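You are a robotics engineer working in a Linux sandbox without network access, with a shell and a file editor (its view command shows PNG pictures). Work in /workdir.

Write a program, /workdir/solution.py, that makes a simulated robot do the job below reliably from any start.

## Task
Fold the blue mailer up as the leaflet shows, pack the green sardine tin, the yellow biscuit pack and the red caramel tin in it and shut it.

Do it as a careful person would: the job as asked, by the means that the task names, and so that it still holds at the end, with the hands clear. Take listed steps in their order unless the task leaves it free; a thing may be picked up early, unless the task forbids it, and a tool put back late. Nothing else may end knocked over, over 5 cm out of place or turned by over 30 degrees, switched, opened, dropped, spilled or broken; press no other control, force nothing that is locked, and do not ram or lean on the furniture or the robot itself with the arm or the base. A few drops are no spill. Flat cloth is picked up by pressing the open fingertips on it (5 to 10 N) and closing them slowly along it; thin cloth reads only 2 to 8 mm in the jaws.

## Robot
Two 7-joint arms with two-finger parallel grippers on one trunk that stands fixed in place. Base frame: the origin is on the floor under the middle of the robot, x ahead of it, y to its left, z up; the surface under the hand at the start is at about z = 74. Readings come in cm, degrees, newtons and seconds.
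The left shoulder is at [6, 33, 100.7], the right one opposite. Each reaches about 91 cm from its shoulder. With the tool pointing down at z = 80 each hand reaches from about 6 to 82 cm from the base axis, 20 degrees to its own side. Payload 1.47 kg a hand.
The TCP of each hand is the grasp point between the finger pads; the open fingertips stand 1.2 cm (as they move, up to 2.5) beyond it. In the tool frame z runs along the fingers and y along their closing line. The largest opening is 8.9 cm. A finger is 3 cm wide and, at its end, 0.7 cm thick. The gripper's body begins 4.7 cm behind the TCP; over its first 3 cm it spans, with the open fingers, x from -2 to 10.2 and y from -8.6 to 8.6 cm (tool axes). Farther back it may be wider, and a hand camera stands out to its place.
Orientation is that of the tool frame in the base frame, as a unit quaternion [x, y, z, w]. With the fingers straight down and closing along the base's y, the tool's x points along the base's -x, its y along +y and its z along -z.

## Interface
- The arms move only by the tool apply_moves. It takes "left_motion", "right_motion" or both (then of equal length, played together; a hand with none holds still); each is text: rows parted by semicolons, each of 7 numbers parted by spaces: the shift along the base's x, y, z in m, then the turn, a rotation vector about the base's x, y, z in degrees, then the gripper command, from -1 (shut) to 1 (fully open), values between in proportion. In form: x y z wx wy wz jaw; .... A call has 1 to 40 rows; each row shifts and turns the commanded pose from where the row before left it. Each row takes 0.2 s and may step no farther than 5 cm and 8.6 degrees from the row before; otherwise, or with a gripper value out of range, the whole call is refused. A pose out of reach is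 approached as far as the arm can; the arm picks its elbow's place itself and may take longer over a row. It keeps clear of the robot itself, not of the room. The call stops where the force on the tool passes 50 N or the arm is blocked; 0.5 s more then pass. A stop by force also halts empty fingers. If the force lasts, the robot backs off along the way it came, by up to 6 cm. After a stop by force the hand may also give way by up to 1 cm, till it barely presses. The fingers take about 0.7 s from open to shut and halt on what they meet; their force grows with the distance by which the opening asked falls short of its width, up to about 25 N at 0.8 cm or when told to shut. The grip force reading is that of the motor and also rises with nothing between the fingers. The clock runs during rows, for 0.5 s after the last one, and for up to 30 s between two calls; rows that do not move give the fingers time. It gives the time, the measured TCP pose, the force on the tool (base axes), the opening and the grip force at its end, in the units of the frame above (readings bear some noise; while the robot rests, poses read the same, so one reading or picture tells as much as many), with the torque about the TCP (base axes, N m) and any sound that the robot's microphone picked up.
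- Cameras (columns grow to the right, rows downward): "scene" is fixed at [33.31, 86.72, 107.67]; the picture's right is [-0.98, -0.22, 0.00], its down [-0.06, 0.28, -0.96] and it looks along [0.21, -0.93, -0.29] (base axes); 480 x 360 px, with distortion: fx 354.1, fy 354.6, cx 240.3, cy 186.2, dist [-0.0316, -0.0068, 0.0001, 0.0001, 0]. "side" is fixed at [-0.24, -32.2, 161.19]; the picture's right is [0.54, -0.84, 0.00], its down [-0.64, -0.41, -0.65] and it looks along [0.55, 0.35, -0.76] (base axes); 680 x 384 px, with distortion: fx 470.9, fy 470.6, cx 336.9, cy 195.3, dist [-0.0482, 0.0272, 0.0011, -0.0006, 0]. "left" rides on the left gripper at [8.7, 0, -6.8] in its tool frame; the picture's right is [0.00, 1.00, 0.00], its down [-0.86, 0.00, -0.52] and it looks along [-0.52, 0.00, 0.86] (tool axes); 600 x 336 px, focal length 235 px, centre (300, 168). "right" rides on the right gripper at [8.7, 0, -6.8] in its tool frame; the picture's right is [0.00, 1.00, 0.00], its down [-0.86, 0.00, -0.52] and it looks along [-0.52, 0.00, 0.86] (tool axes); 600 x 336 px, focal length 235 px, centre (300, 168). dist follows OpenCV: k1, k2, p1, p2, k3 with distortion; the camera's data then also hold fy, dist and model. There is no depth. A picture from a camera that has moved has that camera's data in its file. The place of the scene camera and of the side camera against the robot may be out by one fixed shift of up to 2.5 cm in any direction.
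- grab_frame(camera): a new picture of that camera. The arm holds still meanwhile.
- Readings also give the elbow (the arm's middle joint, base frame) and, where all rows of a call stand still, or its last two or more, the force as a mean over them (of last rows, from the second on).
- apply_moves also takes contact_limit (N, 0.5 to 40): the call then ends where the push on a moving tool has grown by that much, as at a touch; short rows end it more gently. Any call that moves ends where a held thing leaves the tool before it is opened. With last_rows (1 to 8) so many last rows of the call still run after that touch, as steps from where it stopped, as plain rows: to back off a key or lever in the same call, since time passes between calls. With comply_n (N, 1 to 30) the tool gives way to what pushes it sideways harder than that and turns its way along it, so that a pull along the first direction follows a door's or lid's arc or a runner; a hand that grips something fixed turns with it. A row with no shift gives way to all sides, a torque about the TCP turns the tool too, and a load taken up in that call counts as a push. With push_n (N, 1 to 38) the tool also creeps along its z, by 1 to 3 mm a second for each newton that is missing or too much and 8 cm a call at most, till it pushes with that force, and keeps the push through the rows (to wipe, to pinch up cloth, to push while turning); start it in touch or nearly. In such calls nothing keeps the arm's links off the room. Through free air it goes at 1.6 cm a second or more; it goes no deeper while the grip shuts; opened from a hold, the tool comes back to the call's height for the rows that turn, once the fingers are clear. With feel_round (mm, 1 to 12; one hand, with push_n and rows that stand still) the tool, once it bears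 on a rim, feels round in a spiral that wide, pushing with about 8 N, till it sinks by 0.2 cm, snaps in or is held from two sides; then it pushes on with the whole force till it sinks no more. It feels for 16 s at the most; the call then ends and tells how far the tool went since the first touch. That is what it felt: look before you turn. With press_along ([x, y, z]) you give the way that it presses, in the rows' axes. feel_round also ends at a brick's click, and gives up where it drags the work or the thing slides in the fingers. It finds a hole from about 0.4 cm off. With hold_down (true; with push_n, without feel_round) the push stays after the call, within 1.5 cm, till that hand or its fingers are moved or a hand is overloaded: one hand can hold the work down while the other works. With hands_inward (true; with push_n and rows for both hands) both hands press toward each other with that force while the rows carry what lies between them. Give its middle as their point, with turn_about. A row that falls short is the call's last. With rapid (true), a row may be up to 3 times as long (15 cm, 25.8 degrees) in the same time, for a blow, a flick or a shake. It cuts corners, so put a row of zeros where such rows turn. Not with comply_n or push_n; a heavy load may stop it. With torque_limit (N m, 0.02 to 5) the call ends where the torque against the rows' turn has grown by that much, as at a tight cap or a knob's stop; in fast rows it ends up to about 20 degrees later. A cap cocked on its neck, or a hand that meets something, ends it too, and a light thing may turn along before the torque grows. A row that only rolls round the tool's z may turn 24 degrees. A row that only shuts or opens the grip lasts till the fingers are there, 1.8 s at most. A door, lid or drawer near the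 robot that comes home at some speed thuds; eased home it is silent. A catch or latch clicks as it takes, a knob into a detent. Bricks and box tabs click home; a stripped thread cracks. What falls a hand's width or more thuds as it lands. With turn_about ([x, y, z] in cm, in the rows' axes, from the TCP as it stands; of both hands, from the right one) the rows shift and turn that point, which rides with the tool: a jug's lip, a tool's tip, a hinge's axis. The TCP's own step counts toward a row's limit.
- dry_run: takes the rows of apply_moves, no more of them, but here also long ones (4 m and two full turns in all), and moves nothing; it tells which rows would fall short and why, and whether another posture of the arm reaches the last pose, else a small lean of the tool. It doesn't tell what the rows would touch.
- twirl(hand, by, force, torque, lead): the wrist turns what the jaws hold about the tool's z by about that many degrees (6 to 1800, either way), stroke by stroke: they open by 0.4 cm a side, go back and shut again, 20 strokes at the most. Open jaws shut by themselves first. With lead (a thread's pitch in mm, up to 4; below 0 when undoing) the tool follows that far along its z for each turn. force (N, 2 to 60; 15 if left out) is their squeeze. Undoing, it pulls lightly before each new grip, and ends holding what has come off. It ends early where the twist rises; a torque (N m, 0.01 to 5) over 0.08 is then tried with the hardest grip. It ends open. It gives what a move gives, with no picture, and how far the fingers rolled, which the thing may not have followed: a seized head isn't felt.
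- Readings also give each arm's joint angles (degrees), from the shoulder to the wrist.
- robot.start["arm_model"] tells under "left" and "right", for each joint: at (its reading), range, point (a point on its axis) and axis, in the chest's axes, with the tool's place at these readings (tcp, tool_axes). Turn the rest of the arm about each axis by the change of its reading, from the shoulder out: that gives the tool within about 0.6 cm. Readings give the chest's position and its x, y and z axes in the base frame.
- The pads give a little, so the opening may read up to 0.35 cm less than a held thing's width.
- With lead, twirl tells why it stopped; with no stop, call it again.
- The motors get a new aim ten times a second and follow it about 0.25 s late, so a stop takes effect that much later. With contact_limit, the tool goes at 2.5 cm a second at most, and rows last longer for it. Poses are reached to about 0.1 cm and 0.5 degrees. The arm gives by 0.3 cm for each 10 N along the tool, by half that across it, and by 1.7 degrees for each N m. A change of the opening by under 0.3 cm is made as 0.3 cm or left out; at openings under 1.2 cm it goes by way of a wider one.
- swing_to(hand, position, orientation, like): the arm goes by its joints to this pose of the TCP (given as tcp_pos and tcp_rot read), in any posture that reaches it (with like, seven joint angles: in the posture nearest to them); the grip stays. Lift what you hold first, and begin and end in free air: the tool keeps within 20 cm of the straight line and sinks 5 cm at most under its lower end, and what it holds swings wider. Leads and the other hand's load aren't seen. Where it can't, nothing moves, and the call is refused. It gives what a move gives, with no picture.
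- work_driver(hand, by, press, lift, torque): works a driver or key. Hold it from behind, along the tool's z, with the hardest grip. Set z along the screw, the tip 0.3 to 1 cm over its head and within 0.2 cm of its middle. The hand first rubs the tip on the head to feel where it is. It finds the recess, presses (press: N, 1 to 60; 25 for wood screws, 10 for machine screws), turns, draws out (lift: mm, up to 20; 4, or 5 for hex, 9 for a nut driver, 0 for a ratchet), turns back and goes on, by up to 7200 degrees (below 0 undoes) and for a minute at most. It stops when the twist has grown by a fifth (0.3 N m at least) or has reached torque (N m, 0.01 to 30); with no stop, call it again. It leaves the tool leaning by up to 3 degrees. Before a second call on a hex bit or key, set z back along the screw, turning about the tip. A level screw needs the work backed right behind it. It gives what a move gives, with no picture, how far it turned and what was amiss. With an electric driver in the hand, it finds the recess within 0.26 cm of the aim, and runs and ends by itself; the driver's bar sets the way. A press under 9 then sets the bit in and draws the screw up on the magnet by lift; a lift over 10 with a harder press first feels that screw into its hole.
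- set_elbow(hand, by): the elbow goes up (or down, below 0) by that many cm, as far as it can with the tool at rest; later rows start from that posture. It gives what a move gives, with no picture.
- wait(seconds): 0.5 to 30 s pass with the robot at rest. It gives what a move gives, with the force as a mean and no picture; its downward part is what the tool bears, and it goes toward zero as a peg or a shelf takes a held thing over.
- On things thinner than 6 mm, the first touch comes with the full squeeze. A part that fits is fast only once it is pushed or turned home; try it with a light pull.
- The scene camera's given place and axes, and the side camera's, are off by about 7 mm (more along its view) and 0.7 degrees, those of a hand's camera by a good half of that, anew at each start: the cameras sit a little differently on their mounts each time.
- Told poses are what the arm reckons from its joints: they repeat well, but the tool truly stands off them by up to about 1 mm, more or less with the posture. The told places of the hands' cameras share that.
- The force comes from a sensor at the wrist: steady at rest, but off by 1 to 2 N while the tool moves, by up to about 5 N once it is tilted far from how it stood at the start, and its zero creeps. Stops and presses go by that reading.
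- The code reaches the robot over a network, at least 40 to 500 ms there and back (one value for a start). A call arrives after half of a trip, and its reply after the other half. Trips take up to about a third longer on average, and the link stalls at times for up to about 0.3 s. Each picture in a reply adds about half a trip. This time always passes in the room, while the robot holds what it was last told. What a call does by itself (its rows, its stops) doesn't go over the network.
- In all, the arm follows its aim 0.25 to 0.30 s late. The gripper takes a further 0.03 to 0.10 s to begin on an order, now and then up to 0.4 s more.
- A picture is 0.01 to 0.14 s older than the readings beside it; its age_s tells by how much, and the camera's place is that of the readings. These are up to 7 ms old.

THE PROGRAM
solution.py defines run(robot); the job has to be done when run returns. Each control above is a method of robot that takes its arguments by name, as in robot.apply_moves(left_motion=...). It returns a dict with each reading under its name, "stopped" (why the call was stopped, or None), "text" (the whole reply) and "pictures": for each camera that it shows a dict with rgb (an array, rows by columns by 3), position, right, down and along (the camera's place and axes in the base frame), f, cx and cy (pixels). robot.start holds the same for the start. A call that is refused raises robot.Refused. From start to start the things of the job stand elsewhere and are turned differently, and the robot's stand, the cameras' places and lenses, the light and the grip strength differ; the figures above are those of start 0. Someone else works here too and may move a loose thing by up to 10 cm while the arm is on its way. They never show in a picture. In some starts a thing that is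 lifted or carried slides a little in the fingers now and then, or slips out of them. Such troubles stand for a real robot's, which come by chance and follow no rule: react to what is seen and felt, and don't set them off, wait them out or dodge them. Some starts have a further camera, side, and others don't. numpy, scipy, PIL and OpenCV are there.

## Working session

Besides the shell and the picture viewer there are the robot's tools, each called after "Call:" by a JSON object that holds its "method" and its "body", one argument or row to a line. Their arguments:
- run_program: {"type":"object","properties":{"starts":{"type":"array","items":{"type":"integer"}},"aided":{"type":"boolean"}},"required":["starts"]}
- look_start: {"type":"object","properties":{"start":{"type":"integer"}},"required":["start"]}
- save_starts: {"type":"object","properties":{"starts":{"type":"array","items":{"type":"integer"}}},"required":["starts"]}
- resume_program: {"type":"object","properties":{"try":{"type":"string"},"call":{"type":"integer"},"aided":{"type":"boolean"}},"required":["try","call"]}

Start 0 reads:
clock: 0.0
left_tcp_pos: [56.9, 17.77, 97.57]
left_tcp_rot: [0.001, 1.0, 0.0, 0.0]
left_force: [0.0, 0.0, 0.0]
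left_moment: [0.0, 0.0, 0.0]
left_grip_width: 8.87
left_finger_force: 0.1
left_joint angles: [1.3, 11.9, 16.8, 101.4, -3.7, 67.2, -160.8]
left_elbow: [16.88, 31.2, 128.3]
right_tcp_pos: [45.64, -26.46, 102.39]
right_tcp_rot: [0.001, 1.0, 0.001, -0.001]
right_force: [0.0, 0.0, 0.0]
right_moment: [0.0, 0.0, 0.0]
right_grip_width: 8.87
right_finger_force: 0.1
right_joint angles: [88.4, -39.8, -60.7, 120.6, -34.1, 83.1, -140.7]
right_elbow: [10.09, -49.9, 124.9]
chest position: [0.01, -0.0, 100.72]
chest axes: [[1.0, -0.0004, 0.0], [0.0004, 1.0, 0.0], [0.0, 0.0, 1.0]]
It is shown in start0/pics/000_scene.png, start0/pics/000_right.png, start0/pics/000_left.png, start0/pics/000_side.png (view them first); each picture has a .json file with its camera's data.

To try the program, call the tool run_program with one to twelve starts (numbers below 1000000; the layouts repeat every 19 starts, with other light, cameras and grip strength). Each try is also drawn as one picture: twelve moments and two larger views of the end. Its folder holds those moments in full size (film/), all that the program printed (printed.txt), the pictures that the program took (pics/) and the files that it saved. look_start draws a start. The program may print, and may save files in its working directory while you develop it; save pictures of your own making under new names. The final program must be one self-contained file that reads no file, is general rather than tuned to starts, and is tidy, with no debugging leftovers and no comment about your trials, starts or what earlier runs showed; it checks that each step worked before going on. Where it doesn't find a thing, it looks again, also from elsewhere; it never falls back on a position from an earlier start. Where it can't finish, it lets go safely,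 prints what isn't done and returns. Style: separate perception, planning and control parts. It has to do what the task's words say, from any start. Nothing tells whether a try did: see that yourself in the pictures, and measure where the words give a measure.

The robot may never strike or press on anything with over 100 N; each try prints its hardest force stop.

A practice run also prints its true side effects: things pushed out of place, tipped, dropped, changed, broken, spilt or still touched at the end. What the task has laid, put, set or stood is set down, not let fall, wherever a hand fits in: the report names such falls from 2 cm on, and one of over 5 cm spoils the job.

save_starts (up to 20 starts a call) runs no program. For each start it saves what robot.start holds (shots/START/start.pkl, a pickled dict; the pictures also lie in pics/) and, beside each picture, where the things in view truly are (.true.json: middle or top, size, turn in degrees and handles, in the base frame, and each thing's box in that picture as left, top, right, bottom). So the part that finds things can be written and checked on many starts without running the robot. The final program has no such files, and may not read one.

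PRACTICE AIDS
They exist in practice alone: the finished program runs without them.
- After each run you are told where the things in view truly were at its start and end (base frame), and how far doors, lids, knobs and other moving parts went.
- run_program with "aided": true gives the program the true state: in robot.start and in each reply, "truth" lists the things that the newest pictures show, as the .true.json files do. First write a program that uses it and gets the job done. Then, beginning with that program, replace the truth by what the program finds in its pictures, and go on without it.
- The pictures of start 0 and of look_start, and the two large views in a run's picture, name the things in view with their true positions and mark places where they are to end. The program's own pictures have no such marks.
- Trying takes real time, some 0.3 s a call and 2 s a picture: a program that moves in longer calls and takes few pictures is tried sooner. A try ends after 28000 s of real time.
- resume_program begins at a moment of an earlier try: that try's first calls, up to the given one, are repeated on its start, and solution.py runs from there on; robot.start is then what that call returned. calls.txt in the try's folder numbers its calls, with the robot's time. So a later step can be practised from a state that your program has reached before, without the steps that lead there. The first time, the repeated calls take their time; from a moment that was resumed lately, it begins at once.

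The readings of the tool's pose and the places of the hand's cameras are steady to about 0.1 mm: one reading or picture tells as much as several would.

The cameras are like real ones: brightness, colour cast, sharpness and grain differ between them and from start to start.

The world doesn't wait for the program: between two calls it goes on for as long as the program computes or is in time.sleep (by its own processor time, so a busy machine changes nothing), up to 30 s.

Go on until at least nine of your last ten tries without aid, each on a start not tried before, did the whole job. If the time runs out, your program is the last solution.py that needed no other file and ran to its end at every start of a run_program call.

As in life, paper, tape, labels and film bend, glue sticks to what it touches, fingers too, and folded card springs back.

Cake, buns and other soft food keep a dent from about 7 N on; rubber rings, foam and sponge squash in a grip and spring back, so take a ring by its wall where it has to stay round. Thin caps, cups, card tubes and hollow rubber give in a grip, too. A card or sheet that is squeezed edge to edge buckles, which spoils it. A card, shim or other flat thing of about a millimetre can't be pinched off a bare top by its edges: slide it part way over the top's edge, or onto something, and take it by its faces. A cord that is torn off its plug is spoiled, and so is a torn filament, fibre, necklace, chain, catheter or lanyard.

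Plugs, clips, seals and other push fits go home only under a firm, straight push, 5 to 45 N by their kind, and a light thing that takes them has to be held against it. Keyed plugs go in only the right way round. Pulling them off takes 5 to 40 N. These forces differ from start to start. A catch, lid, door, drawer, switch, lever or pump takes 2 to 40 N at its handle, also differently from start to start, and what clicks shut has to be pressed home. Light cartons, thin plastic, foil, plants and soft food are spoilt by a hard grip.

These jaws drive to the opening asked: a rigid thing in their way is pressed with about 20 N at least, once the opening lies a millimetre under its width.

```bash
cd /workdir; ls -laR . | head -50; nproc; free -g; python3 -c "import cv2, numpy, scipy; print(cv2.__version__, numpy.__version__, scipy.__version__)"; pip list 2>/dev/null
```

```text
.:
total 16
drwxr-xr-x  4 agent agent 4096 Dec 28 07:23 .
drwxr-xr-x 22 root  root  4096 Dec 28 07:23 ..
drwxr-xr-x  2 agent agent 4096 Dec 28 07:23 pics
drwxr-xr-x  3 agent agent 4096 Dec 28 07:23 start0

./pics:
total 8
drwxr-xr-x 2 agent agent 4096 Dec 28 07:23 .
drwxr-xr-x 4 agent agent 4096 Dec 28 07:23 ..

./start0:
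total 12
drwxr-xr-x 3 agent agent 4096 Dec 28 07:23 .
drwxr-xr-x 4 agent agent 4096 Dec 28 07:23 ..
drwxr-xr-x 2 agent agent 4096 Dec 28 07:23 pics

./start0/pics:
total 1364
drwxr-xr-x 2 agent agent   4096 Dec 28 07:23 .
drwxr-xr-x 3 agent agent   4096 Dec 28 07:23 ..
-rw-r--r-- 1 agent agent    193 Jan  1  1970 000_left.json
-rw-r--r-- 1 agent agent 313236 Jan  1  1970 000_left.png
-rw-r--r-- 1 agent agent    193 Jan  1  1970 000_right.json
-rw-r--r-- 1 agent agent 310552 Jan  1  1970 000_right.png
-rw-r--r-- 1 agent agent    276 Jan  1  1970 000_scene.json
-rw-r--r-- 1 agent agent 302273 Jan  1  1970 000_scene.png
-rw-r--r-- 1 agent agent    275 Jan  1  1970 000_side.json
-rw-r--r-- 1 agent agent 439648 Jan  1  1970 000_side.png
2
               total        used        free      shared  buff/cache   available
Mem:               3           0           3           0           0           3
Swap:              0           0           0
4.12.0 2.3.5 1.16.1
```

View /workdir/start0/pics/000_scene.png

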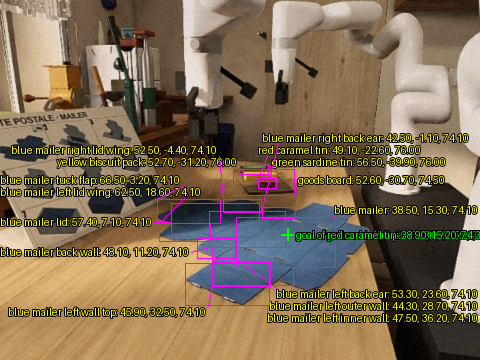

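View /workdir/start0/pics/000_side.png

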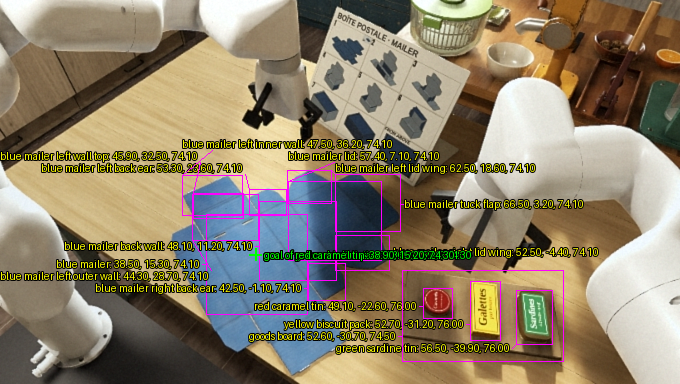

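View /workdir/start0/pics/000_left.png

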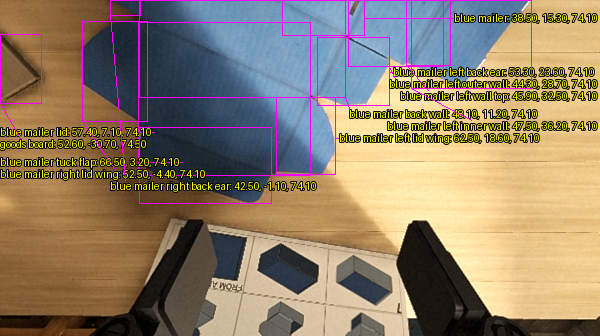

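View /workdir/start0/pics/000_right.png

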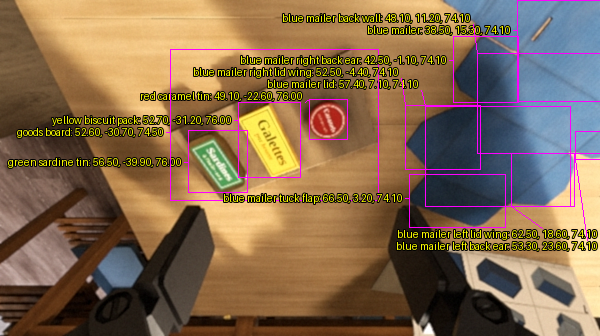

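Call:
{"method": "save_starts", "body": {
  "starts": [0,1,2,3,4,5,6,7,8,9,10,11,12,13,14,15,16,17,18]
}}

```text
shots/0: start.pkl, pics/000_scene.true.json, pics/000_right.true.json, pics/000_left.true.json, pics/000_side.true.json
shots/1: start.pkl, pics/000_scene.true.json, pics/000_right.true.json, pics/000_left.true.json, pics/000_side.true.json
shots/2: start.pkl, pics/000_scene.true.json, pics/000_right.true.json, pics/000_left.true.json, pics/000_side.true.json
shots/3: start.pkl, pics/000_scene.true.json, pics/000_right.true.json, pics/000_left.true.json, pics/000_side.true.json
shots/4: start.pkl, pics/000_scene.true.json, pics/000_right.true.json, pics/000_left.true.json, pics/000_side.true.json
shots/5: start.pkl, pics/000_scene.true.json, pics/000_right.true.json, pics/000_left.true.json, pics/000_side.true.json
shots/6: start.pkl, pics/000_scene.true.json, pics/000_right.true.json, pics/000_left.true.json, pics/000_side.true.json
shots/7: start.pkl, pics/000_scene.true.json, pics/000_right.true.json, pics/000_left.true.json, pics/000_side.true.json
shots/8: start.pkl, pics/000_scene.true.json, pics/000_right.true.json, pics/000_left.true.json, pics/000_side.true.json
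shots/9: start.pkl, pics/000_scene.true.json, pics/000_right.true.json, pics/000_left.true.json, pics/000_side.true.json
shots/10: start.pkl, pics/000_scene.true.json, pics/000_right.true.json, pics/000_left.true.json, pics/000_side.true.json
shots/11: start.pkl, pics/000_scene.true.json, pics/000_right.true.json, pics/000_left.true.json, pics/000_side.true.json
shots/12: start.pkl, pics/000_scene.true.json, pics/000_right.true.json, pics/000_left.true.json, pics/000_side.true.json
shots/13: start.pkl, pics/000_scene.true.json, pics/000_right.true.json, pics/000_left.true.json, pics/000_side.true.json
shots/14: start.pkl, pics/000_scene.true.json, pics/000_right.true.json, pics/000_left.true.json, pics/000_side.true.json
shots/15: start.pkl, pics/000_scene.true.json, pics/000_right.true.json, pics/000_left.true.json, pics/000_side.true.json
shots/16: start.pkl, pics/000_scene.true.json, pics/000_right.true.json, pics/000_left.true.json, pics/000_side.true.json
shots/17: start.pkl, pics/000_scene.true.json, pics/000_right.true.json, pics/000_left.true.json, pics/000_side.true.json
shots/18: start.pkl, pics/000_scene.true.json, pics/000_right.true.json, pics/000_left.true.json, pics/000_side.true.json
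```

```bash
cd /workdir; cat start0/pics/*.json; echo; python3 -m pip list 2>/dev/null; python3 -c "
import pkgutil
print(sorted(m.name for m in pkgutil.iter_modules() if not m.name.startswith('_')))"
```

```text
{"position": [48.23, 17.8, 104.28], "right": [0.0013, 1.0, 0.0005], "down": [0.8553, -0.0014, 0.5181], "along": [0.5181, -0.0003, -0.8553], "f": 235.1, "cx": 300.0, "cy": 168.0, "age_s": 0.045}{"position": [36.93, -26.53, 109.15], "right": [0.0017, 1.0, 0.002], "down": [0.8561, -0.0026, 0.5167], "along": [0.5167, 0.0007, -0.8561], "f": 235.1, "cx": 300.0, "cy": 168.0, "age_s": 0.042}{"position": [33.31, 86.72, 107.67], "right": [-0.9761, -0.2173, 0.0], "down": [-0.0624, 0.2805, -0.9578], "along": [0.2081, -0.9349, -0.2873], "f": 354.1, "cx": 240.3, "cy": 186.2, "fy": 354.6, "dist": [-0.0316, -0.0068, 0.0001, 0.0001, 0], "model": "radial", "age_s": 0.116}{"position": [-0.24, -32.2, 161.19], "right": [0.5387, -0.8425, 0.0], "down": [-0.6373, -0.4075, -0.6541], "along": [0.5511, 0.3524, -0.7564], "f": 470.9, "cx": 336.9, "cy": 195.3, "fy": 470.6, "dist": [-0.0482, 0.0272, 0.0011, -0.0006, 0], "model": "radial", "age_s": 0.087}
['OpenGL', 'PIL', 'abc', 'absl', 'antigravity', 'argparse', 'array', 'ast', 'asyncio', 'base64', 'bdb', 'binascii', 'bisect', 'bz2', 'cProfile', 'calendar', 'cmath', 'cmd', 'code', 'codecs', 'codeop', 'collections', 'colorsys', 'compileall', 'concurrent', 'configparser', 'contextlib', 'contextvars', 'copy', 'copyreg', 'csv', 'ctypes', 'curses', 'cv2', 'dataclasses', 'datetime', 'dbm', 'decimal', 'difflib', 'dis', 'doctest', 'email', 'encodings', 'ensurepip', 'enum', 'etils', 'fcntl', 'filecmp', 'fileinput', 'fnmatch', 'fractions', 'fsspec', 'ftplib', 'functools', 'genericpath', 'getopt', 'getpass', 'gettext', 'glfw', 'glob', 'graphlib', 'grp',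 'gzip', 'hashlib', 'heapq', 'hmac', 'html', 'http', 'idlelib', 'imaplib', 'importlib', 'importlib_resources', 'inspect', 'io', 'ipaddress', 'json', 'keyword', 'linecache', 'locale', 'logging', 'lzma', 'mailbox', 'math', 'mimetypes', 'mmap', 'modulefinder', 'mujoco', 'multiprocessing', 'netrc', 'ntpath', 'nturl2path', 'numbers', 'numpy', 'opcode', 'operator', 'optparse', 'os', 'pathlib', 'pdb', 'pickle', 'pickletools', 'pkgutil', 'platform', 'plistlib', 'poplib', 'posixpath', 'pprint', 'profile', 'pstats', 'pty', 'py_compile', 'pyclbr', 'pydoc', 'pydoc_data', 'pyexpat', 'queue', 'quopri', 'random', 're', 'readline', 'reprlib', 'resource', 'rlcompleter', 'robot_link', 'runpy', 'sched', 'scipy', 'secrets', 'select', 'selectors', 'shelve', 'shlex', 'shutil', 'signal', 'site', 'smtplib', 'socket', 'socketserver', 'sqlite3', 'sre_compile', 'sre_constants', 'sre_parse', 'ssl', 'stat', 'statistics', 'string', 'stringprep', 'struct', 'subprocess', 'symtable', 'sysconfig', 'syslog', 'tabnanny', 'tarfile', 'tempfile', 'termios', 'test', 'textwrap', 'this', 'threading', 'timeit', 'tkinter', 'token', 'tokenize', 'tomllib', 'trace', 'traceback', 'tracemalloc', 'tty', 'turtle', 'turtledemo', 'types', 'typing', 'typing_extensions', 'unicodedata', 'unittest', 'urllib', 'uuid', 'venv', 'warnings', 'wave', 'weakref', 'webbrowser', 'wsgiref', 'xml', 'xmlrpc', 'xxlimited', 'xxlimited_35', 'xxsubtype', 'zipapp', 'zipfile', 'zipimport', 'zipp', 'zlib', 'zoneinfo']
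```

```bash
cd /workdir; cat shots/0/pics/000_side.true.json; echo; python3 -c "
import pickle
d=pickle.load(open('shots/0/start.pkl','rb'))
for k,v in d.items():
    if k=='pictures':
        for c,p in v.items(): print(c,{a:(b if a!='rgb' else b.shape) for a,b in p.items()})
    else: print(k,v)
"; ls shots/*/pics | head -40
```

```text
{"time_s": 0.0, "things": [{"name": "blue mailer", "centre": [38.5, 15.3, 74.1], "size": [21.6, 13.3, 0.3], "yaw": -113.0, "tilt": 0, "foot_top_z": [74.0, 74.3], "box": [206, 214, 307, 314]}, {"name": "green sardine tin", "centre": [56.5, -39.9, 76.0], "size": [10.2, 5.6, 2.0], "yaw": 23.0, "tilt": 0, "foot_top_z": [75.0, 77.0], "box": [516, 290, 552, 344]}, {"name": "blue mailer inside", "top": [38.9, 15.2, 74.3], "size": [17.2, 10.6], "yaw": -113.0}, {"name": "yellow biscuit pack", "centre": [52.7, -31.2, 76.0], "size": [11.0, 5.0, 2.0], "yaw": 23.0, "tilt": 0, "foot_top_z": [75.0, 77.0], "box": [470, 281, 500, 340]}, {"name": "red caramel tin", "centre": [49.1, -22.6, 76.0], "size": [5.5, 5.5, 2.0], "yaw": 23.0, "tilt": 0, "foot_top_z": [75.0, 77.0], "box": [423, 288, 452, 318]}, {"name": "blue mailer left lid wing", "centre": [62.5, 18.6, 74.1], "handles": [[64.9, 20.8, 74.1]], "moves": "turns", "axis": [0.92, -0.4, 0.0], "pivot": [61.1, 16.1, 74.1], "now": 0.0, "shut_open": [90.0, 0.0], "box": [287, 170, 331, 203]}, {"name": "blue mailer left back ear", "centre": [53.3, 23.6, 74.1], "handles": [[53.9, 26.0, 74.1]], "moves": "turns", "axis": [0.92, -0.4, 0.0], "pivot": [52.3, 20.8, 74.1], "now": 0.0, "shut_open": [90.0, 0.0], "box": [249, 189, 286, 215]}, {"name": "blue mailer lid", "centre": [57.4, 7.1, 74.1], "moves": "turns", "axis": [-0.4, -0.92, 0.0], "pivot": [51.5, 9.7, 74.1], "now": 0.0, "shut_open": [90.0, 0.0], "box": [288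, 181, 381, 260]}, {"name": "blue mailer back wall", "centre": [48.1, 11.2, 74.1], "moves": "turns", "axis": [-0.4, -0.92, 0.0], "pivot": [44.6, 12.7, 74.1], "now": -0.0, "shut_open": [90.0, 0.0], "box": [259, 201, 336, 280]}, {"name": "blue mailer left outer wall", "centre": [44.3, 28.7, 74.1], "moves": "turns", "axis": [0.92, -0.4, 0.0], "pivot": [42.8, 25.3, 74.1], "now": 0.0, "shut_open": [90.0, 0.0], "box": [192, 194, 258, 240]}, {"name": "goods board", "centre": [52.6, -30.7, 74.5], "size": [15.0, 30.0, 1.0], "yaw": 23.0, "tilt": 0, "foot_top_z": [74.0, 75.0], "box": [402, 270, 563, 361]}, {"name": "blue mailer tuck flap", "centre": [66.5, 3.2, 74.1], "handles": [[68.9, 2.2, 74.1]], "moves": "turns", "axis": [-0.4, -0.92, 0.0], "pivot": [63.4, 4.5, 74.1], "now": -0.0, "shut_open": [90.0, 0.0], "box": [335, 174, 400, 231]}, {"name": "blue mailer left wall top", "centre": [45.9, 32.5, 74.1], "moves": "turns", "axis": [0.92, -0.4, 0.0], "pivot": [45.8, 32.2, 74.1], "now": 0.0, "shut_open": [90.0, 0.0], "box": [193, 193, 243, 218]}, {"name": "blue mailer left inner wall", "centre": [47.5, 36.2, 74.1], "handles": [[48.7, 38.9, 74.1]], "moves": "turns", "axis": [0.92, -0.4, 0.0], "pivot": [46.1, 32.8, 74.1], "now": 0.0, "shut_open": [90.0, 0.0], "box": [182, 175, 242, 215]}, {"name": "blue mailer right lid wing", "centre": [52.5, -4.4, 74.1], "handles": [[52.5, -7.6, 74.1]], "moves": "turns", "axis": [-0.92, 0.4, 0.0], "pivot": [53.4, -1.7, 74.1], "now": 0.0, "shut_open": [90.0, 0.0], "box": [335, 235, 389, 270]}, {"name": "blue mailer right back ear", "centre": [42.5, -1.1, 74.1], "handles": [[41.2, -3.2, 74.1]], "moves": "turns", "axis": [-0.92, 0.4, 0.0], "pivot": [43.9, 1.5, 74.1], "now": 0.0, "shut_open": [90.0, 0.0], "box": [308, 263, 345, 300]}]}
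stopped None
text clock: 0.0
left_tcp_pos: [56.9, 17.77, 97.57]
left_tcp_rot: [0.001, 1.0, 0.0, 0.0]
left_force: [0.0, 0.0, 0.0]
left_moment: [0.0, 0.0, 0.0]
left_grip_width: 8.87
left_finger_force: 0.1
left_joint angles: [1.3, 11.9, 16.8, 101.4, -3.7, 67.2, -160.8]
left_elbow: [16.88, 31.2, 128.3]
right_tcp_pos: [45.64, -26.46, 102.39]
right_tcp_rot: [0.001, 1.0, 0.001, -0.001]
right_force: [0.0, 0.0, 0.0]
right_moment: [0.0, 0.0, 0.0]
right_grip_width: 8.87
right_finger_force: 0.1
right_joint angles: [88.4, -39.8, -60.7, 120.6, -34.1, 83.1, -140.7]
right_elbow: [10.09, -49.9, 124.9]
chest position: [0.01, -0.0, 100.72]
chest axes: [[1.0, -0.0004, 0.0], [0.0004, 1.0, 0.0], [0.0, 0.0, 1.0]]
clock 0.0
left_tcp_pos [56.9, 17.77, 97.57]
left_tcp_rot [0.001, 1.0, 0.0, 0.0]
left_force [0.0, 0.0, 0.0]
left_moment [0.0, 0.0, 0.0]
left_grip_width 8.87
left_finger_force 0.1
left_joint angles [1.3, 11.9, 16.8, 101.4, -3.7, 67.2, -160.8]
left_elbow [16.88, 31.2, 128.3]
right_tcp_pos [45.64, -26.46, 102.39]
right_tcp_rot [0.001, 1.0, 0.001, -0.001]
right_force [0.0, 0.0, 0.0]
right_moment [0.0, 0.0, 0.0]
right_grip_width 8.87
right_finger_force 0.1
right_joint angles [88.4, -39.8, -60.7, 120.6, -34.1, 83.1, -140.7]
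right_elbow [10.09, -49.9, 124.9]
chest position [0.01, -0.0, 100.72]
chest axes [[1.0, -0.0004, 0.0], [0.0004, 1.0, 0.0], [0.0, 0.0, 1.0]]
scene {'position': array([ 33.31,  86.72, 107.67]), 'right': array([-0.9761, -0.2173,  0.    ]), 'down': array([-0.0624,  0.2805, -0.9578]), 'along': array([ 0.2081, -0.9349, -0.2873]), 'f': 354.1, 'cx': 240.3, 'cy': 186.2, 'fy': 354.6, 'dist': array([-0.0316, -0.0068,  0.0001,  0.0001,  0.    ]), 'model': 'radial', 'age_s': 0.116, 'rgb': (360, 480, 3)}
right {'position': array([ 36.93, -26.53, 109.15]), 'right': array([0.0017, 1.    , 0.002 ]), 'down': array([ 0.8561, -0.0026,  0.5167]), 'along': array([ 5.167e-01,  7.000e-04, -8.561e-01]), 'f': 235.1, 'cx': 300.0, 'cy': 168.0, 'age_s': 0.042, 'rgb': (336, 600, 3)}
left {'position': array([ 48.23,  17.8 , 104.28]), 'right': array([1.3e-03, 1.0e+00, 5.0e-04]), 'down': array([ 0.8553, -0.0014,  0.5181]), 'along': array([ 5.181e-01, -3.000e-04, -8.553e-01]), 'f': 235.1, 'cx': 300.0, 'cy': 168.0, 'age_s': 0.045, 'rgb': (336, 600, 3)}
side {'position': array([ -0.24, -32.2 , 161.19]), 'right': array([ 0.5387, -0.8425,  0.    ]), 'down': array([-0.6373, -0.4075, -0.6541]), 'along': array([ 0.5511,  0.3524, -0.7564]), 'f': 470.9, 'cx': 336.9, 'cy': 195.3, 'fy': 470.6, 'dist': array([-0.0482,  0.0272,  0.0011, -0.0006,  0.    ]), 'model': 'radial', 'age_s': 0.087, 'rgb': (384, 680, 3)}
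arm_model {'left': {'at': [1.31, 11.86, 16.82, 101.44, -3.67, 67.23, -160.83], 'range': [[-175.0, 175.0], [-116.0, 118.0], [-175.0, 175.0], [-3.0, 181.0], [-175.0, 175.0], [-95.0, 178.0], [-175.0, 175.0]], 'point': [[6.0, 33.0, 0.0], [6.0, 33.0, 0.0], [12.02, 32.86, 28.67], [16.9, 31.23, 27.64], [49.71, 20.32, 21.53], [49.71, 20.32, 21.53], [56.89, 17.81, 11.83]], 'axis': [[0.0, 0.0, -1.0], [0.0229, 0.9997, 0.0], [-0.2054, 0.0047, -0.9787], [0.3051, 0.9505, -0.0595], [-0.8707, 0.3037, 0.3868], [0.3292, 0.9443, -0.0004], [-0.0001, 0.0004, 1.0]], 'slides': [False, False, False, False, False, False, False], 'tcp': [56.89, 17.8, -3.15], 'tool_axes': [[-1.0, 0.0008, -0.0001], [0.0008, 1.0, -0.0004], [0.0001, -0.0004, -1.0]]}, 'right': {'at': [88.4, -39.79, -60.72, 120.58, -34.11, 83.05, -140.7], 'range': [[-175.0, 175.0], [-116.0, 118.0], [-175.0, 175.0], [-3.0, 181.0], [-175.0, 175.0], [-95.0, 178.0], [-175.0, 175.0]], 'point': [[6.0, -33.0, 0.0], [6.0, -33.0, 0.0], [5.48, -51.74, 22.51], [10.11, -49.9, 24.16], [39.8, -31.28, 26.36], [39.8, -31.28, 26.36], [45.67, -26.46, 16.66]], 'axis': [[0.0, 0.0, 1.0], [-0.9996, 0.0279, 0.0], [-0.0179, -0.6397, 0.7684], [-0.4702, 0.6836, 0.5582], [0.7688, 0.6279, -0.1214], [-0.6324, 0.7746, 0.0018], [-0.0015, 0.0011, -1.0]], 'slides': [False, False, False, False, False, False, False], 'tcp': [45.65, -26.44, 1.68], 'tool_axes': [[-1.0, 0.0013, 0.0015], [0.0013, 1.0, 0.0011], [-0.0015, 0.0011, -1.0]]}}
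shots/0/pics:
000_left.json
000_left.png
000_left.true.json
000_right.json
000_right.png
000_right.true.json
000_scene.json
000_scene.png
000_scene.true.json
000_side.json
000_side.png
000_side.true.json

shots/1/pics:
000_left.json
000_left.png
000_left.true.json
000_right.json
000_right.png
000_right.true.json
000_scene.json
000_scene.png
000_scene.true.json
000_side.json
000_side.png
000_side.true.json

shots/10/pics:
000_left.json
000_left.png
000_left.true.json
000_right.json
000_right.png
000_right.true.json
000_scene.json
000_scene.png
000_scene.true.json
000_side.json
000_side.png
```

```bash
cd /workdir; cat > ls_truth.py <<'E'
import json,glob,pickle,numpy as np
for s in range(19):
    T={}
    for f in glob.glob(f'shots/{s}/pics/*.true.json'):
        for t in json.load(open(f))['things']: T[t['name']]=t
    d=pickle.load(open(f'shots/{s}/start.pkl','rb'))
    print('==',s,list(d['pictures']),d['left_tcp_pos'],d['right_tcp_pos'],d['chest position'])
    for n in T:
        if 'size' in T[n]: print('   ',n,T[n].get('centre',T[n].get('top')),T[n]['size'],T[n]['yaw'])
E
python3 ls_truth.py
```

```text
== 0 ['scene', 'right', 'left', 'side'] [56.9, 17.77, 97.57] [45.64, -26.46, 102.39] [0.01, -0.0, 100.72]
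    blue mailer [38.5, 15.3, 74.1] [21.6, 13.3, 0.3] -113.0
    green sardine tin [56.5, -39.9, 76.0] [10.2, 5.6, 2.0] 23.0
    blue mailer inside [38.9, 15.2, 74.3] [17.2, 10.6] -113.0
    yellow biscuit pack [52.7, -31.2, 76.0] [11.0, 5.0, 2.0] 23.0
    red caramel tin [49.1, -22.6, 76.0] [5.5, 5.5, 2.0] 23.0
    goods board [52.6, -30.7, 74.5] [15.0, 30.0, 1.0] 23.0
== 1 ['scene', 'right', 'left', 'side'] [54.34, 35.92, 101.11] [51.42, -9.04, 99.15] [-0.0, -0.0, 100.69]
    blue mailer [34.1, 29.2, 74.1] [21.6, 13.3, 0.3] -95.0
    green sardine tin [55.8, -9.6, 76.0] [10.2, 5.6, 2.0] 99.0
    blue mailer inside [34.5, 29.1, 74.3] [17.2, 10.6] -95.0
    yellow biscuit pack [46.4, -11.1, 76.0] [11.0, 5.0, 2.0] 99.0
    red caramel tin [37.2, -12.5, 76.0] [5.5, 5.5, 2.0] 99.0
    goods board [45.9, -11.1, 74.5] [15.0, 30.0, 1.0] 99.0
== 2 ['scene', 'right', 'left', 'side'] [49.31, 20.42, 99.86] [41.71, -20.0, 106.28] [0.01, 0.01, 100.7]
    blue mailer [37.1, 21.6, 74.1] [21.6, 13.3, 0.3] -106.0
    green sardine tin [31.3, -25.6, 76.0] [10.2, 5.6, 2.0] -79.0
    blue mailer inside [37.5, 21.5, 74.3] [17.2, 10.6] -106.0
    yellow biscuit pack [40.6, -23.7, 76.0] [11.0, 5.0, 2.0] -79.0
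    red caramel tin [49.7, -21.9, 76.0] [5.5, 5.5, 2.0] -79.0
    goods board [41.1, -23.6, 74.5] [15.0, 30.0, 1.0] -79.0
== 3 ['scene', 'right', 'left', 'side'] [43.45, 15.99, 101.21] [38.94, -25.02, 104.74] [0.0, -0.01, 100.7]
    blue mailer [45.6, 15.3, 74.1] [21.6, 13.3, 0.3] -42.0
    green sardine tin [61.6, -33.7, 76.0] [10.2, 5.6, 2.0] 64.0
    blue mailer inside [45.9, 15.5, 74.3] [17.2, 10.6] -42.0
    yellow biscuit pack [53.1, -29.6, 76.0] [11.0, 5.0, 2.0] 64.0
    red caramel tin [44.7, -25.5, 76.0] [5.5, 5.5, 2.0] 64.0
    goods board [52.6, -29.3, 74.5] [15.0, 30.0, 1.0] 64.0
== 4 ['scene', 'right', 'left', 'side'] [46.04, 4.52, 101.2] [46.81, -43.79, 104.58] [0.02, -0.01, 100.69]
    blue mailer [45.2, 1.8, 74.1] [21.6, 13.3, 0.3] -125.0
    green sardine tin [35.4, -43.0, 76.0] [10.2, 5.6, 2.0] -53.0
    blue mailer inside [45.5, 1.6, 74.3] [17.2, 10.6] -125.0
    yellow biscuit pack [43.0, -37.3, 76.0] [11.0, 5.0, 2.0] -53.0
    red caramel tin [50.4, -31.7, 76.0] [5.5, 5.5, 2.0] -53.0
    goods board [43.4, -37.0, 74.5] [15.0, 30.0, 1.0] -53.0
== 5 ['scene', 'right', 'left', 'side'] [46.34, 22.19, 102.65] [42.23, -18.9, 107.65] [0.02, -0.0, 100.7]
    blue mailer [38.6, 23.3, 74.1] [21.6, 13.3, 0.3] -72.0
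    green sardine tin [51.7, -31.4, 76.0] [10.2, 5.6, 2.0] 31.0
    blue mailer inside [39.0, 23.4, 74.3] [17.2, 10.6] -72.0
    yellow biscuit pack [46.8, -23.2, 76.0] [11.0, 5.0, 2.0] 31.0
    red caramel tin [42.1, -15.3, 76.0] [5.5, 5.5, 2.0] 31.0
    goods board [46.6, -22.8, 74.5] [15.0, 30.0, 1.0] 31.0
== 6 ['scene', 'right', 'left', 'side'] [54.75, 33.6, 101.26] [49.63, -7.68, 99.8] [-0.01, 0.01, 100.68]
    blue mailer [45.3, 34.0, 74.1] [21.6, 13.3, 0.3] -109.0
    green sardine tin [45.3, -3.2, 76.0] [10.2, 5.6, 2.0] -144.0
    blue mailer inside [45.7, 33.9, 74.3] [17.2, 10.6] -109.0
    yellow biscuit pack [50.8, -10.9, 76.0] [11.0, 5.0, 2.0] -144.0
    red caramel tin [56.3, -18.5, 76.0] [5.5, 5.5, 2.0] -144.0
    goods board [51.1, -11.3, 74.5] [15.0, 30.0, 1.0] -144.0
== 7 ['scene', 'right', 'left', 'side'] [43.08, 16.89, 102.63] [42.19, -19.04, 101.79] [0.0, 0.01, 100.7]
    blue mailer [53.8, 21.2, 74.1] [21.6, 13.3, 0.3] -96.0
    green sardine tin [47.0, -22.1, 76.0] [10.2, 5.6, 2.0] -68.0
    blue mailer inside [54.2, 21.2, 74.3] [17.2, 10.6] -96.0
    yellow biscuit pack [55.8, -18.5, 76.0] [11.0, 5.0, 2.0] -68.0
    red caramel tin [64.4, -15.0, 76.0] [5.5, 5.5, 2.0] -68.0
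    goods board [56.2, -18.3, 74.5] [15.0, 30.0, 1.0] -68.0
== 8 ['scene', 'right', 'left', 'side'] [43.84, 14.92, 101.6] [45.56, -19.07, 99.63] [-0.01, -0.01, 100.69]
    blue mailer [48.8, 22.8, 74.1] [21.6, 13.3, 0.3] -125.0
    green sardine tin [59.4, -20.6, 76.0] [10.2, 5.6, 2.0] 138.0
    blue mailer inside [49.1, 22.5, 74.3] [17.2, 10.6] -125.0
    yellow biscuit pack [53.0, -27.6, 76.0] [11.0, 5.0, 2.0] 138.0
    red caramel tin [46.7, -34.5, 76.0] [5.5, 5.5, 2.0] 138.0
    goods board [52.7, -28.0, 74.5] [15.0, 30.0, 1.0] 138.0
== 9 ['scene', 'right', 'left', 'side'] [45.38, 9.07, 100.02] [49.28, -39.46, 99.43] [-0.01, 0.0, 100.71]
    blue mailer [44.1, 11.0, 74.1] [21.6, 13.3, 0.3] -110.0
    green sardine tin [65.4, -26.4, 76.0] [10.2, 5.6, 2.0] 127.0
    blue mailer inside [44.5, 10.9, 74.3] [17.2, 10.6] -110.0
    yellow biscuit pack [57.9, -32.2, 76.0] [11.0, 5.0, 2.0] 127.0
    red caramel tin [50.5, -37.8, 76.0] [5.5, 5.5, 2.0] 127.0
    goods board [57.5, -32.5, 74.5] [15.0, 30.0, 1.0] 127.0
== 10 ['scene', 'right', 'left', 'side'] [49.28, 25.54, 99.59] [43.09, -16.93, 106.72] [0.0, 0.0, 100.72]
    blue mailer [42.2, 24.0, 74.1] [21.6, 13.3, 0.3] -114.0
    green sardine tin [36.0, -12.2, 76.0] [10.2, 5.6, 2.0] 176.0
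    blue mailer inside [42.5, 23.8, 74.3] [17.2, 10.6] -114.0
    yellow biscuit pack [35.3, -21.6, 76.0] [11.0, 5.0, 2.0] 176.0
    red caramel tin [34.6, -30.9, 76.0] [5.5, 5.5, 2.0] 176.0
== 11 ['scene', 'right', 'left', 'side'] [38.3, 8.17, 106.44] [60.03, -28.85, 98.59] [0.0, -0.0, 100.69]
    blue mailer [43.6, 17.8, 74.1] [21.6, 13.3, 0.3] -114.0
    green sardine tin [39.2, -20.2, 76.0] [10.2, 5.6, 2.0] -140.0
    blue mailer inside [44.0, 17.6, 74.3] [17.2, 10.6] -114.0
    yellow biscuit pack [45.3, -27.5, 76.0] [11.0, 5.0, 2.0] -140.0
    red caramel tin [51.2, -34.6, 76.0] [5.5, 5.5, 2.0] -140.0
    goods board [45.6, -27.8, 74.5] [15.0, 30.0, 1.0] -140.0
== 12 ['scene', 'right', 'left', 'side'] [40.4, 22.59, 106.32] [37.65, -10.81, 107.18] [-0.01, 0.01, 100.7]
    blue mailer [49.9, 24.8, 74.1] [21.6, 13.3, 0.3] -59.0
    green sardine tin [48.9, -27.6, 76.0] [10.2, 5.6, 2.0] -6.0
    blue mailer inside [50.3, 25.0, 74.3] [17.2, 10.6] -59.0
    yellow biscuit pack [50.0, -18.2, 76.0] [11.0, 5.0, 2.0] -6.0
    red caramel tin [51.0, -9.0, 76.0] [5.5, 5.5, 2.0] -6.0
    goods board [50.0, -17.7, 74.5] [15.0, 30.0, 1.0] -6.0
== 13 ['scene', 'right', 'left', 'side'] [44.38, 13.1, 102.49] [37.82, -26.63, 106.62] [-0.01, -0.01, 100.7]
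    blue mailer [39.9, 15.7, 74.1] [21.6, 13.3, 0.3] -86.0
    green sardine tin [55.2, -25.9, 76.0] [10.2, 5.6, 2.0] 120.0
    blue mailer inside [40.3, 15.7, 74.3] [17.2, 10.6] -86.0
    yellow biscuit pack [47.0, -30.7, 76.0] [11.0, 5.0, 2.0] 120.0
    red caramel tin [38.9, -35.3, 76.0] [5.5, 5.5, 2.0] 120.0
    goods board [46.5, -30.9, 74.5] [15.0, 30.0, 1.0] 120.0
== 14 ['scene', 'right', 'left', 'side'] [40.17, 23.02, 105.52] [45.08, -10.41, 102.53] [0.02, -0.01, 100.7]
    blue mailer [42.0, 27.1, 74.1] [21.6, 13.3, 0.3] -110.0
    green sardine tin [36.1, -16.1, 76.0] [10.2, 5.6, 2.0] -101.0
    blue mailer inside [42.3, 26.9, 74.3] [17.2, 10.6] -110.0
    yellow biscuit pack [45.4, -17.9, 76.0] [11.0, 5.0, 2.0] -101.0
    red caramel tin [54.6, -19.7, 76.0] [5.5, 5.5, 2.0] -101.0
    goods board [45.9, -18.0, 74.5] [15.0, 30.0, 1.0] -101.0
== 15 ['scene', 'right', 'left', 'side'] [41.91, 19.68, 101.42] [45.25, -9.81, 97.77] [0.01, -0.0, 100.7]
    blue mailer [42.5, 24.5, 74.1] [21.6, 13.3, 0.3] -64.0
    green sardine tin [31.8, -13.4, 76.0] [10.2, 5.6, 2.0] -103.0
    blue mailer inside [42.9, 24.7, 74.3] [17.2, 10.6] -64.0
    yellow biscuit pack [41.1, -15.6, 76.0] [11.0, 5.0, 2.0] -103.0
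    red caramel tin [50.2, -17.7, 76.0] [5.5, 5.5, 2.0] -103.0
    goods board [41.6, -15.7, 74.5] [15.0, 30.0, 1.0] -103.0
== 16 ['scene', 'right', 'left', 'side'] [48.56, 10.18, 105.1] [45.9, -38.12, 103.51] [0.01, -0.0, 100.71]
    blue mailer [40.2, 12.4, 74.1] [21.6, 13.3, 0.3] -122.0
    green sardine tin [62.7, -32.9, 76.0] [10.2, 5.6, 2.0] 114.0
    blue mailer inside [40.5, 12.2, 74.3] [17.2, 10.6] -122.0
    yellow biscuit pack [54.1, -36.8, 76.0] [11.0, 5.0, 2.0] 114.0
    red caramel tin [45.6, -40.7, 76.0] [5.5, 5.5, 2.0] 114.0
    goods board [53.6, -37.0, 74.5] [15.0, 30.0, 1.0] 114.0
== 17 ['scene', 'right', 'left', 'side'] [42.4, 18.4, 104.63] [45.0, -10.86, 103.71] [0.02, -0.0, 100.69]
    blue mailer [51.9, 26.6, 74.1] [21.6, 13.3, 0.3] -112.0
    green sardine tin [37.7, -14.5, 76.0] [10.2, 5.6, 2.0] -113.0
    blue mailer inside [52.3, 26.4, 74.3] [17.2, 10.6] -112.0
    yellow biscuit pack [46.4, -18.3, 76.0] [11.0, 5.0, 2.0] -113.0
    red caramel tin [55.0, -22.0, 76.0] [5.5, 5.5, 2.0] -113.0
    goods board [46.9, -18.5, 74.5] [15.0, 30.0, 1.0] -113.0
== 18 ['scene', 'right', 'left', 'side'] [45.59, 22.69, 98.64] [42.05, -19.35, 106.83] [-0.01, -0.0, 100.72]
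    blue mailer [42.6, 19.9, 74.1] [21.6, 13.3, 0.3] -117.0
    green sardine tin [41.5, -8.1, 76.0] [10.2, 5.6, 2.0] -135.0
    blue mailer inside [42.9, 19.8, 74.3] [17.2, 10.6] -117.0
    yellow biscuit pack [48.2, -14.8, 76.0] [11.0, 5.0, 2.0] -135.0
    red caramel tin [54.7, -21.5, 76.0] [5.5, 5.5, 2.0] -135.0
```

```bash
cd /workdir; python3 -c "
import cv2,numpy as np,os
for cam in ['side','scene']:
    ims=[]
    for s in range(19):
        f=f'shots/{s}/pics/000_{cam}.png'
        if os.path.exists(f):
            im=cv2.imread(f); im=cv2.resize(im,(480,int(480*im.shape[0]/im.shape[1])));cv2.putText(im,str(s),(5,25),0,1,(0,0,255),2); ims.append(im)
    while len(ims)%4: ims.append(ims[0]*0)
    cv2.imwrite(f'pics/all_{cam}.png',np.vstack([np.hstack(ims[i:i+4]) for i in range(0,len(ims),4)]))
im=cv2.imread('shots/0/pics/000_side.png');cv2.imwrite('pics/a.png',cv2.resize(im,None,fx=2.5,fy=2.5,interpolation=cv2.INTER_CUBIC))
"
```

```text
(no output)
```

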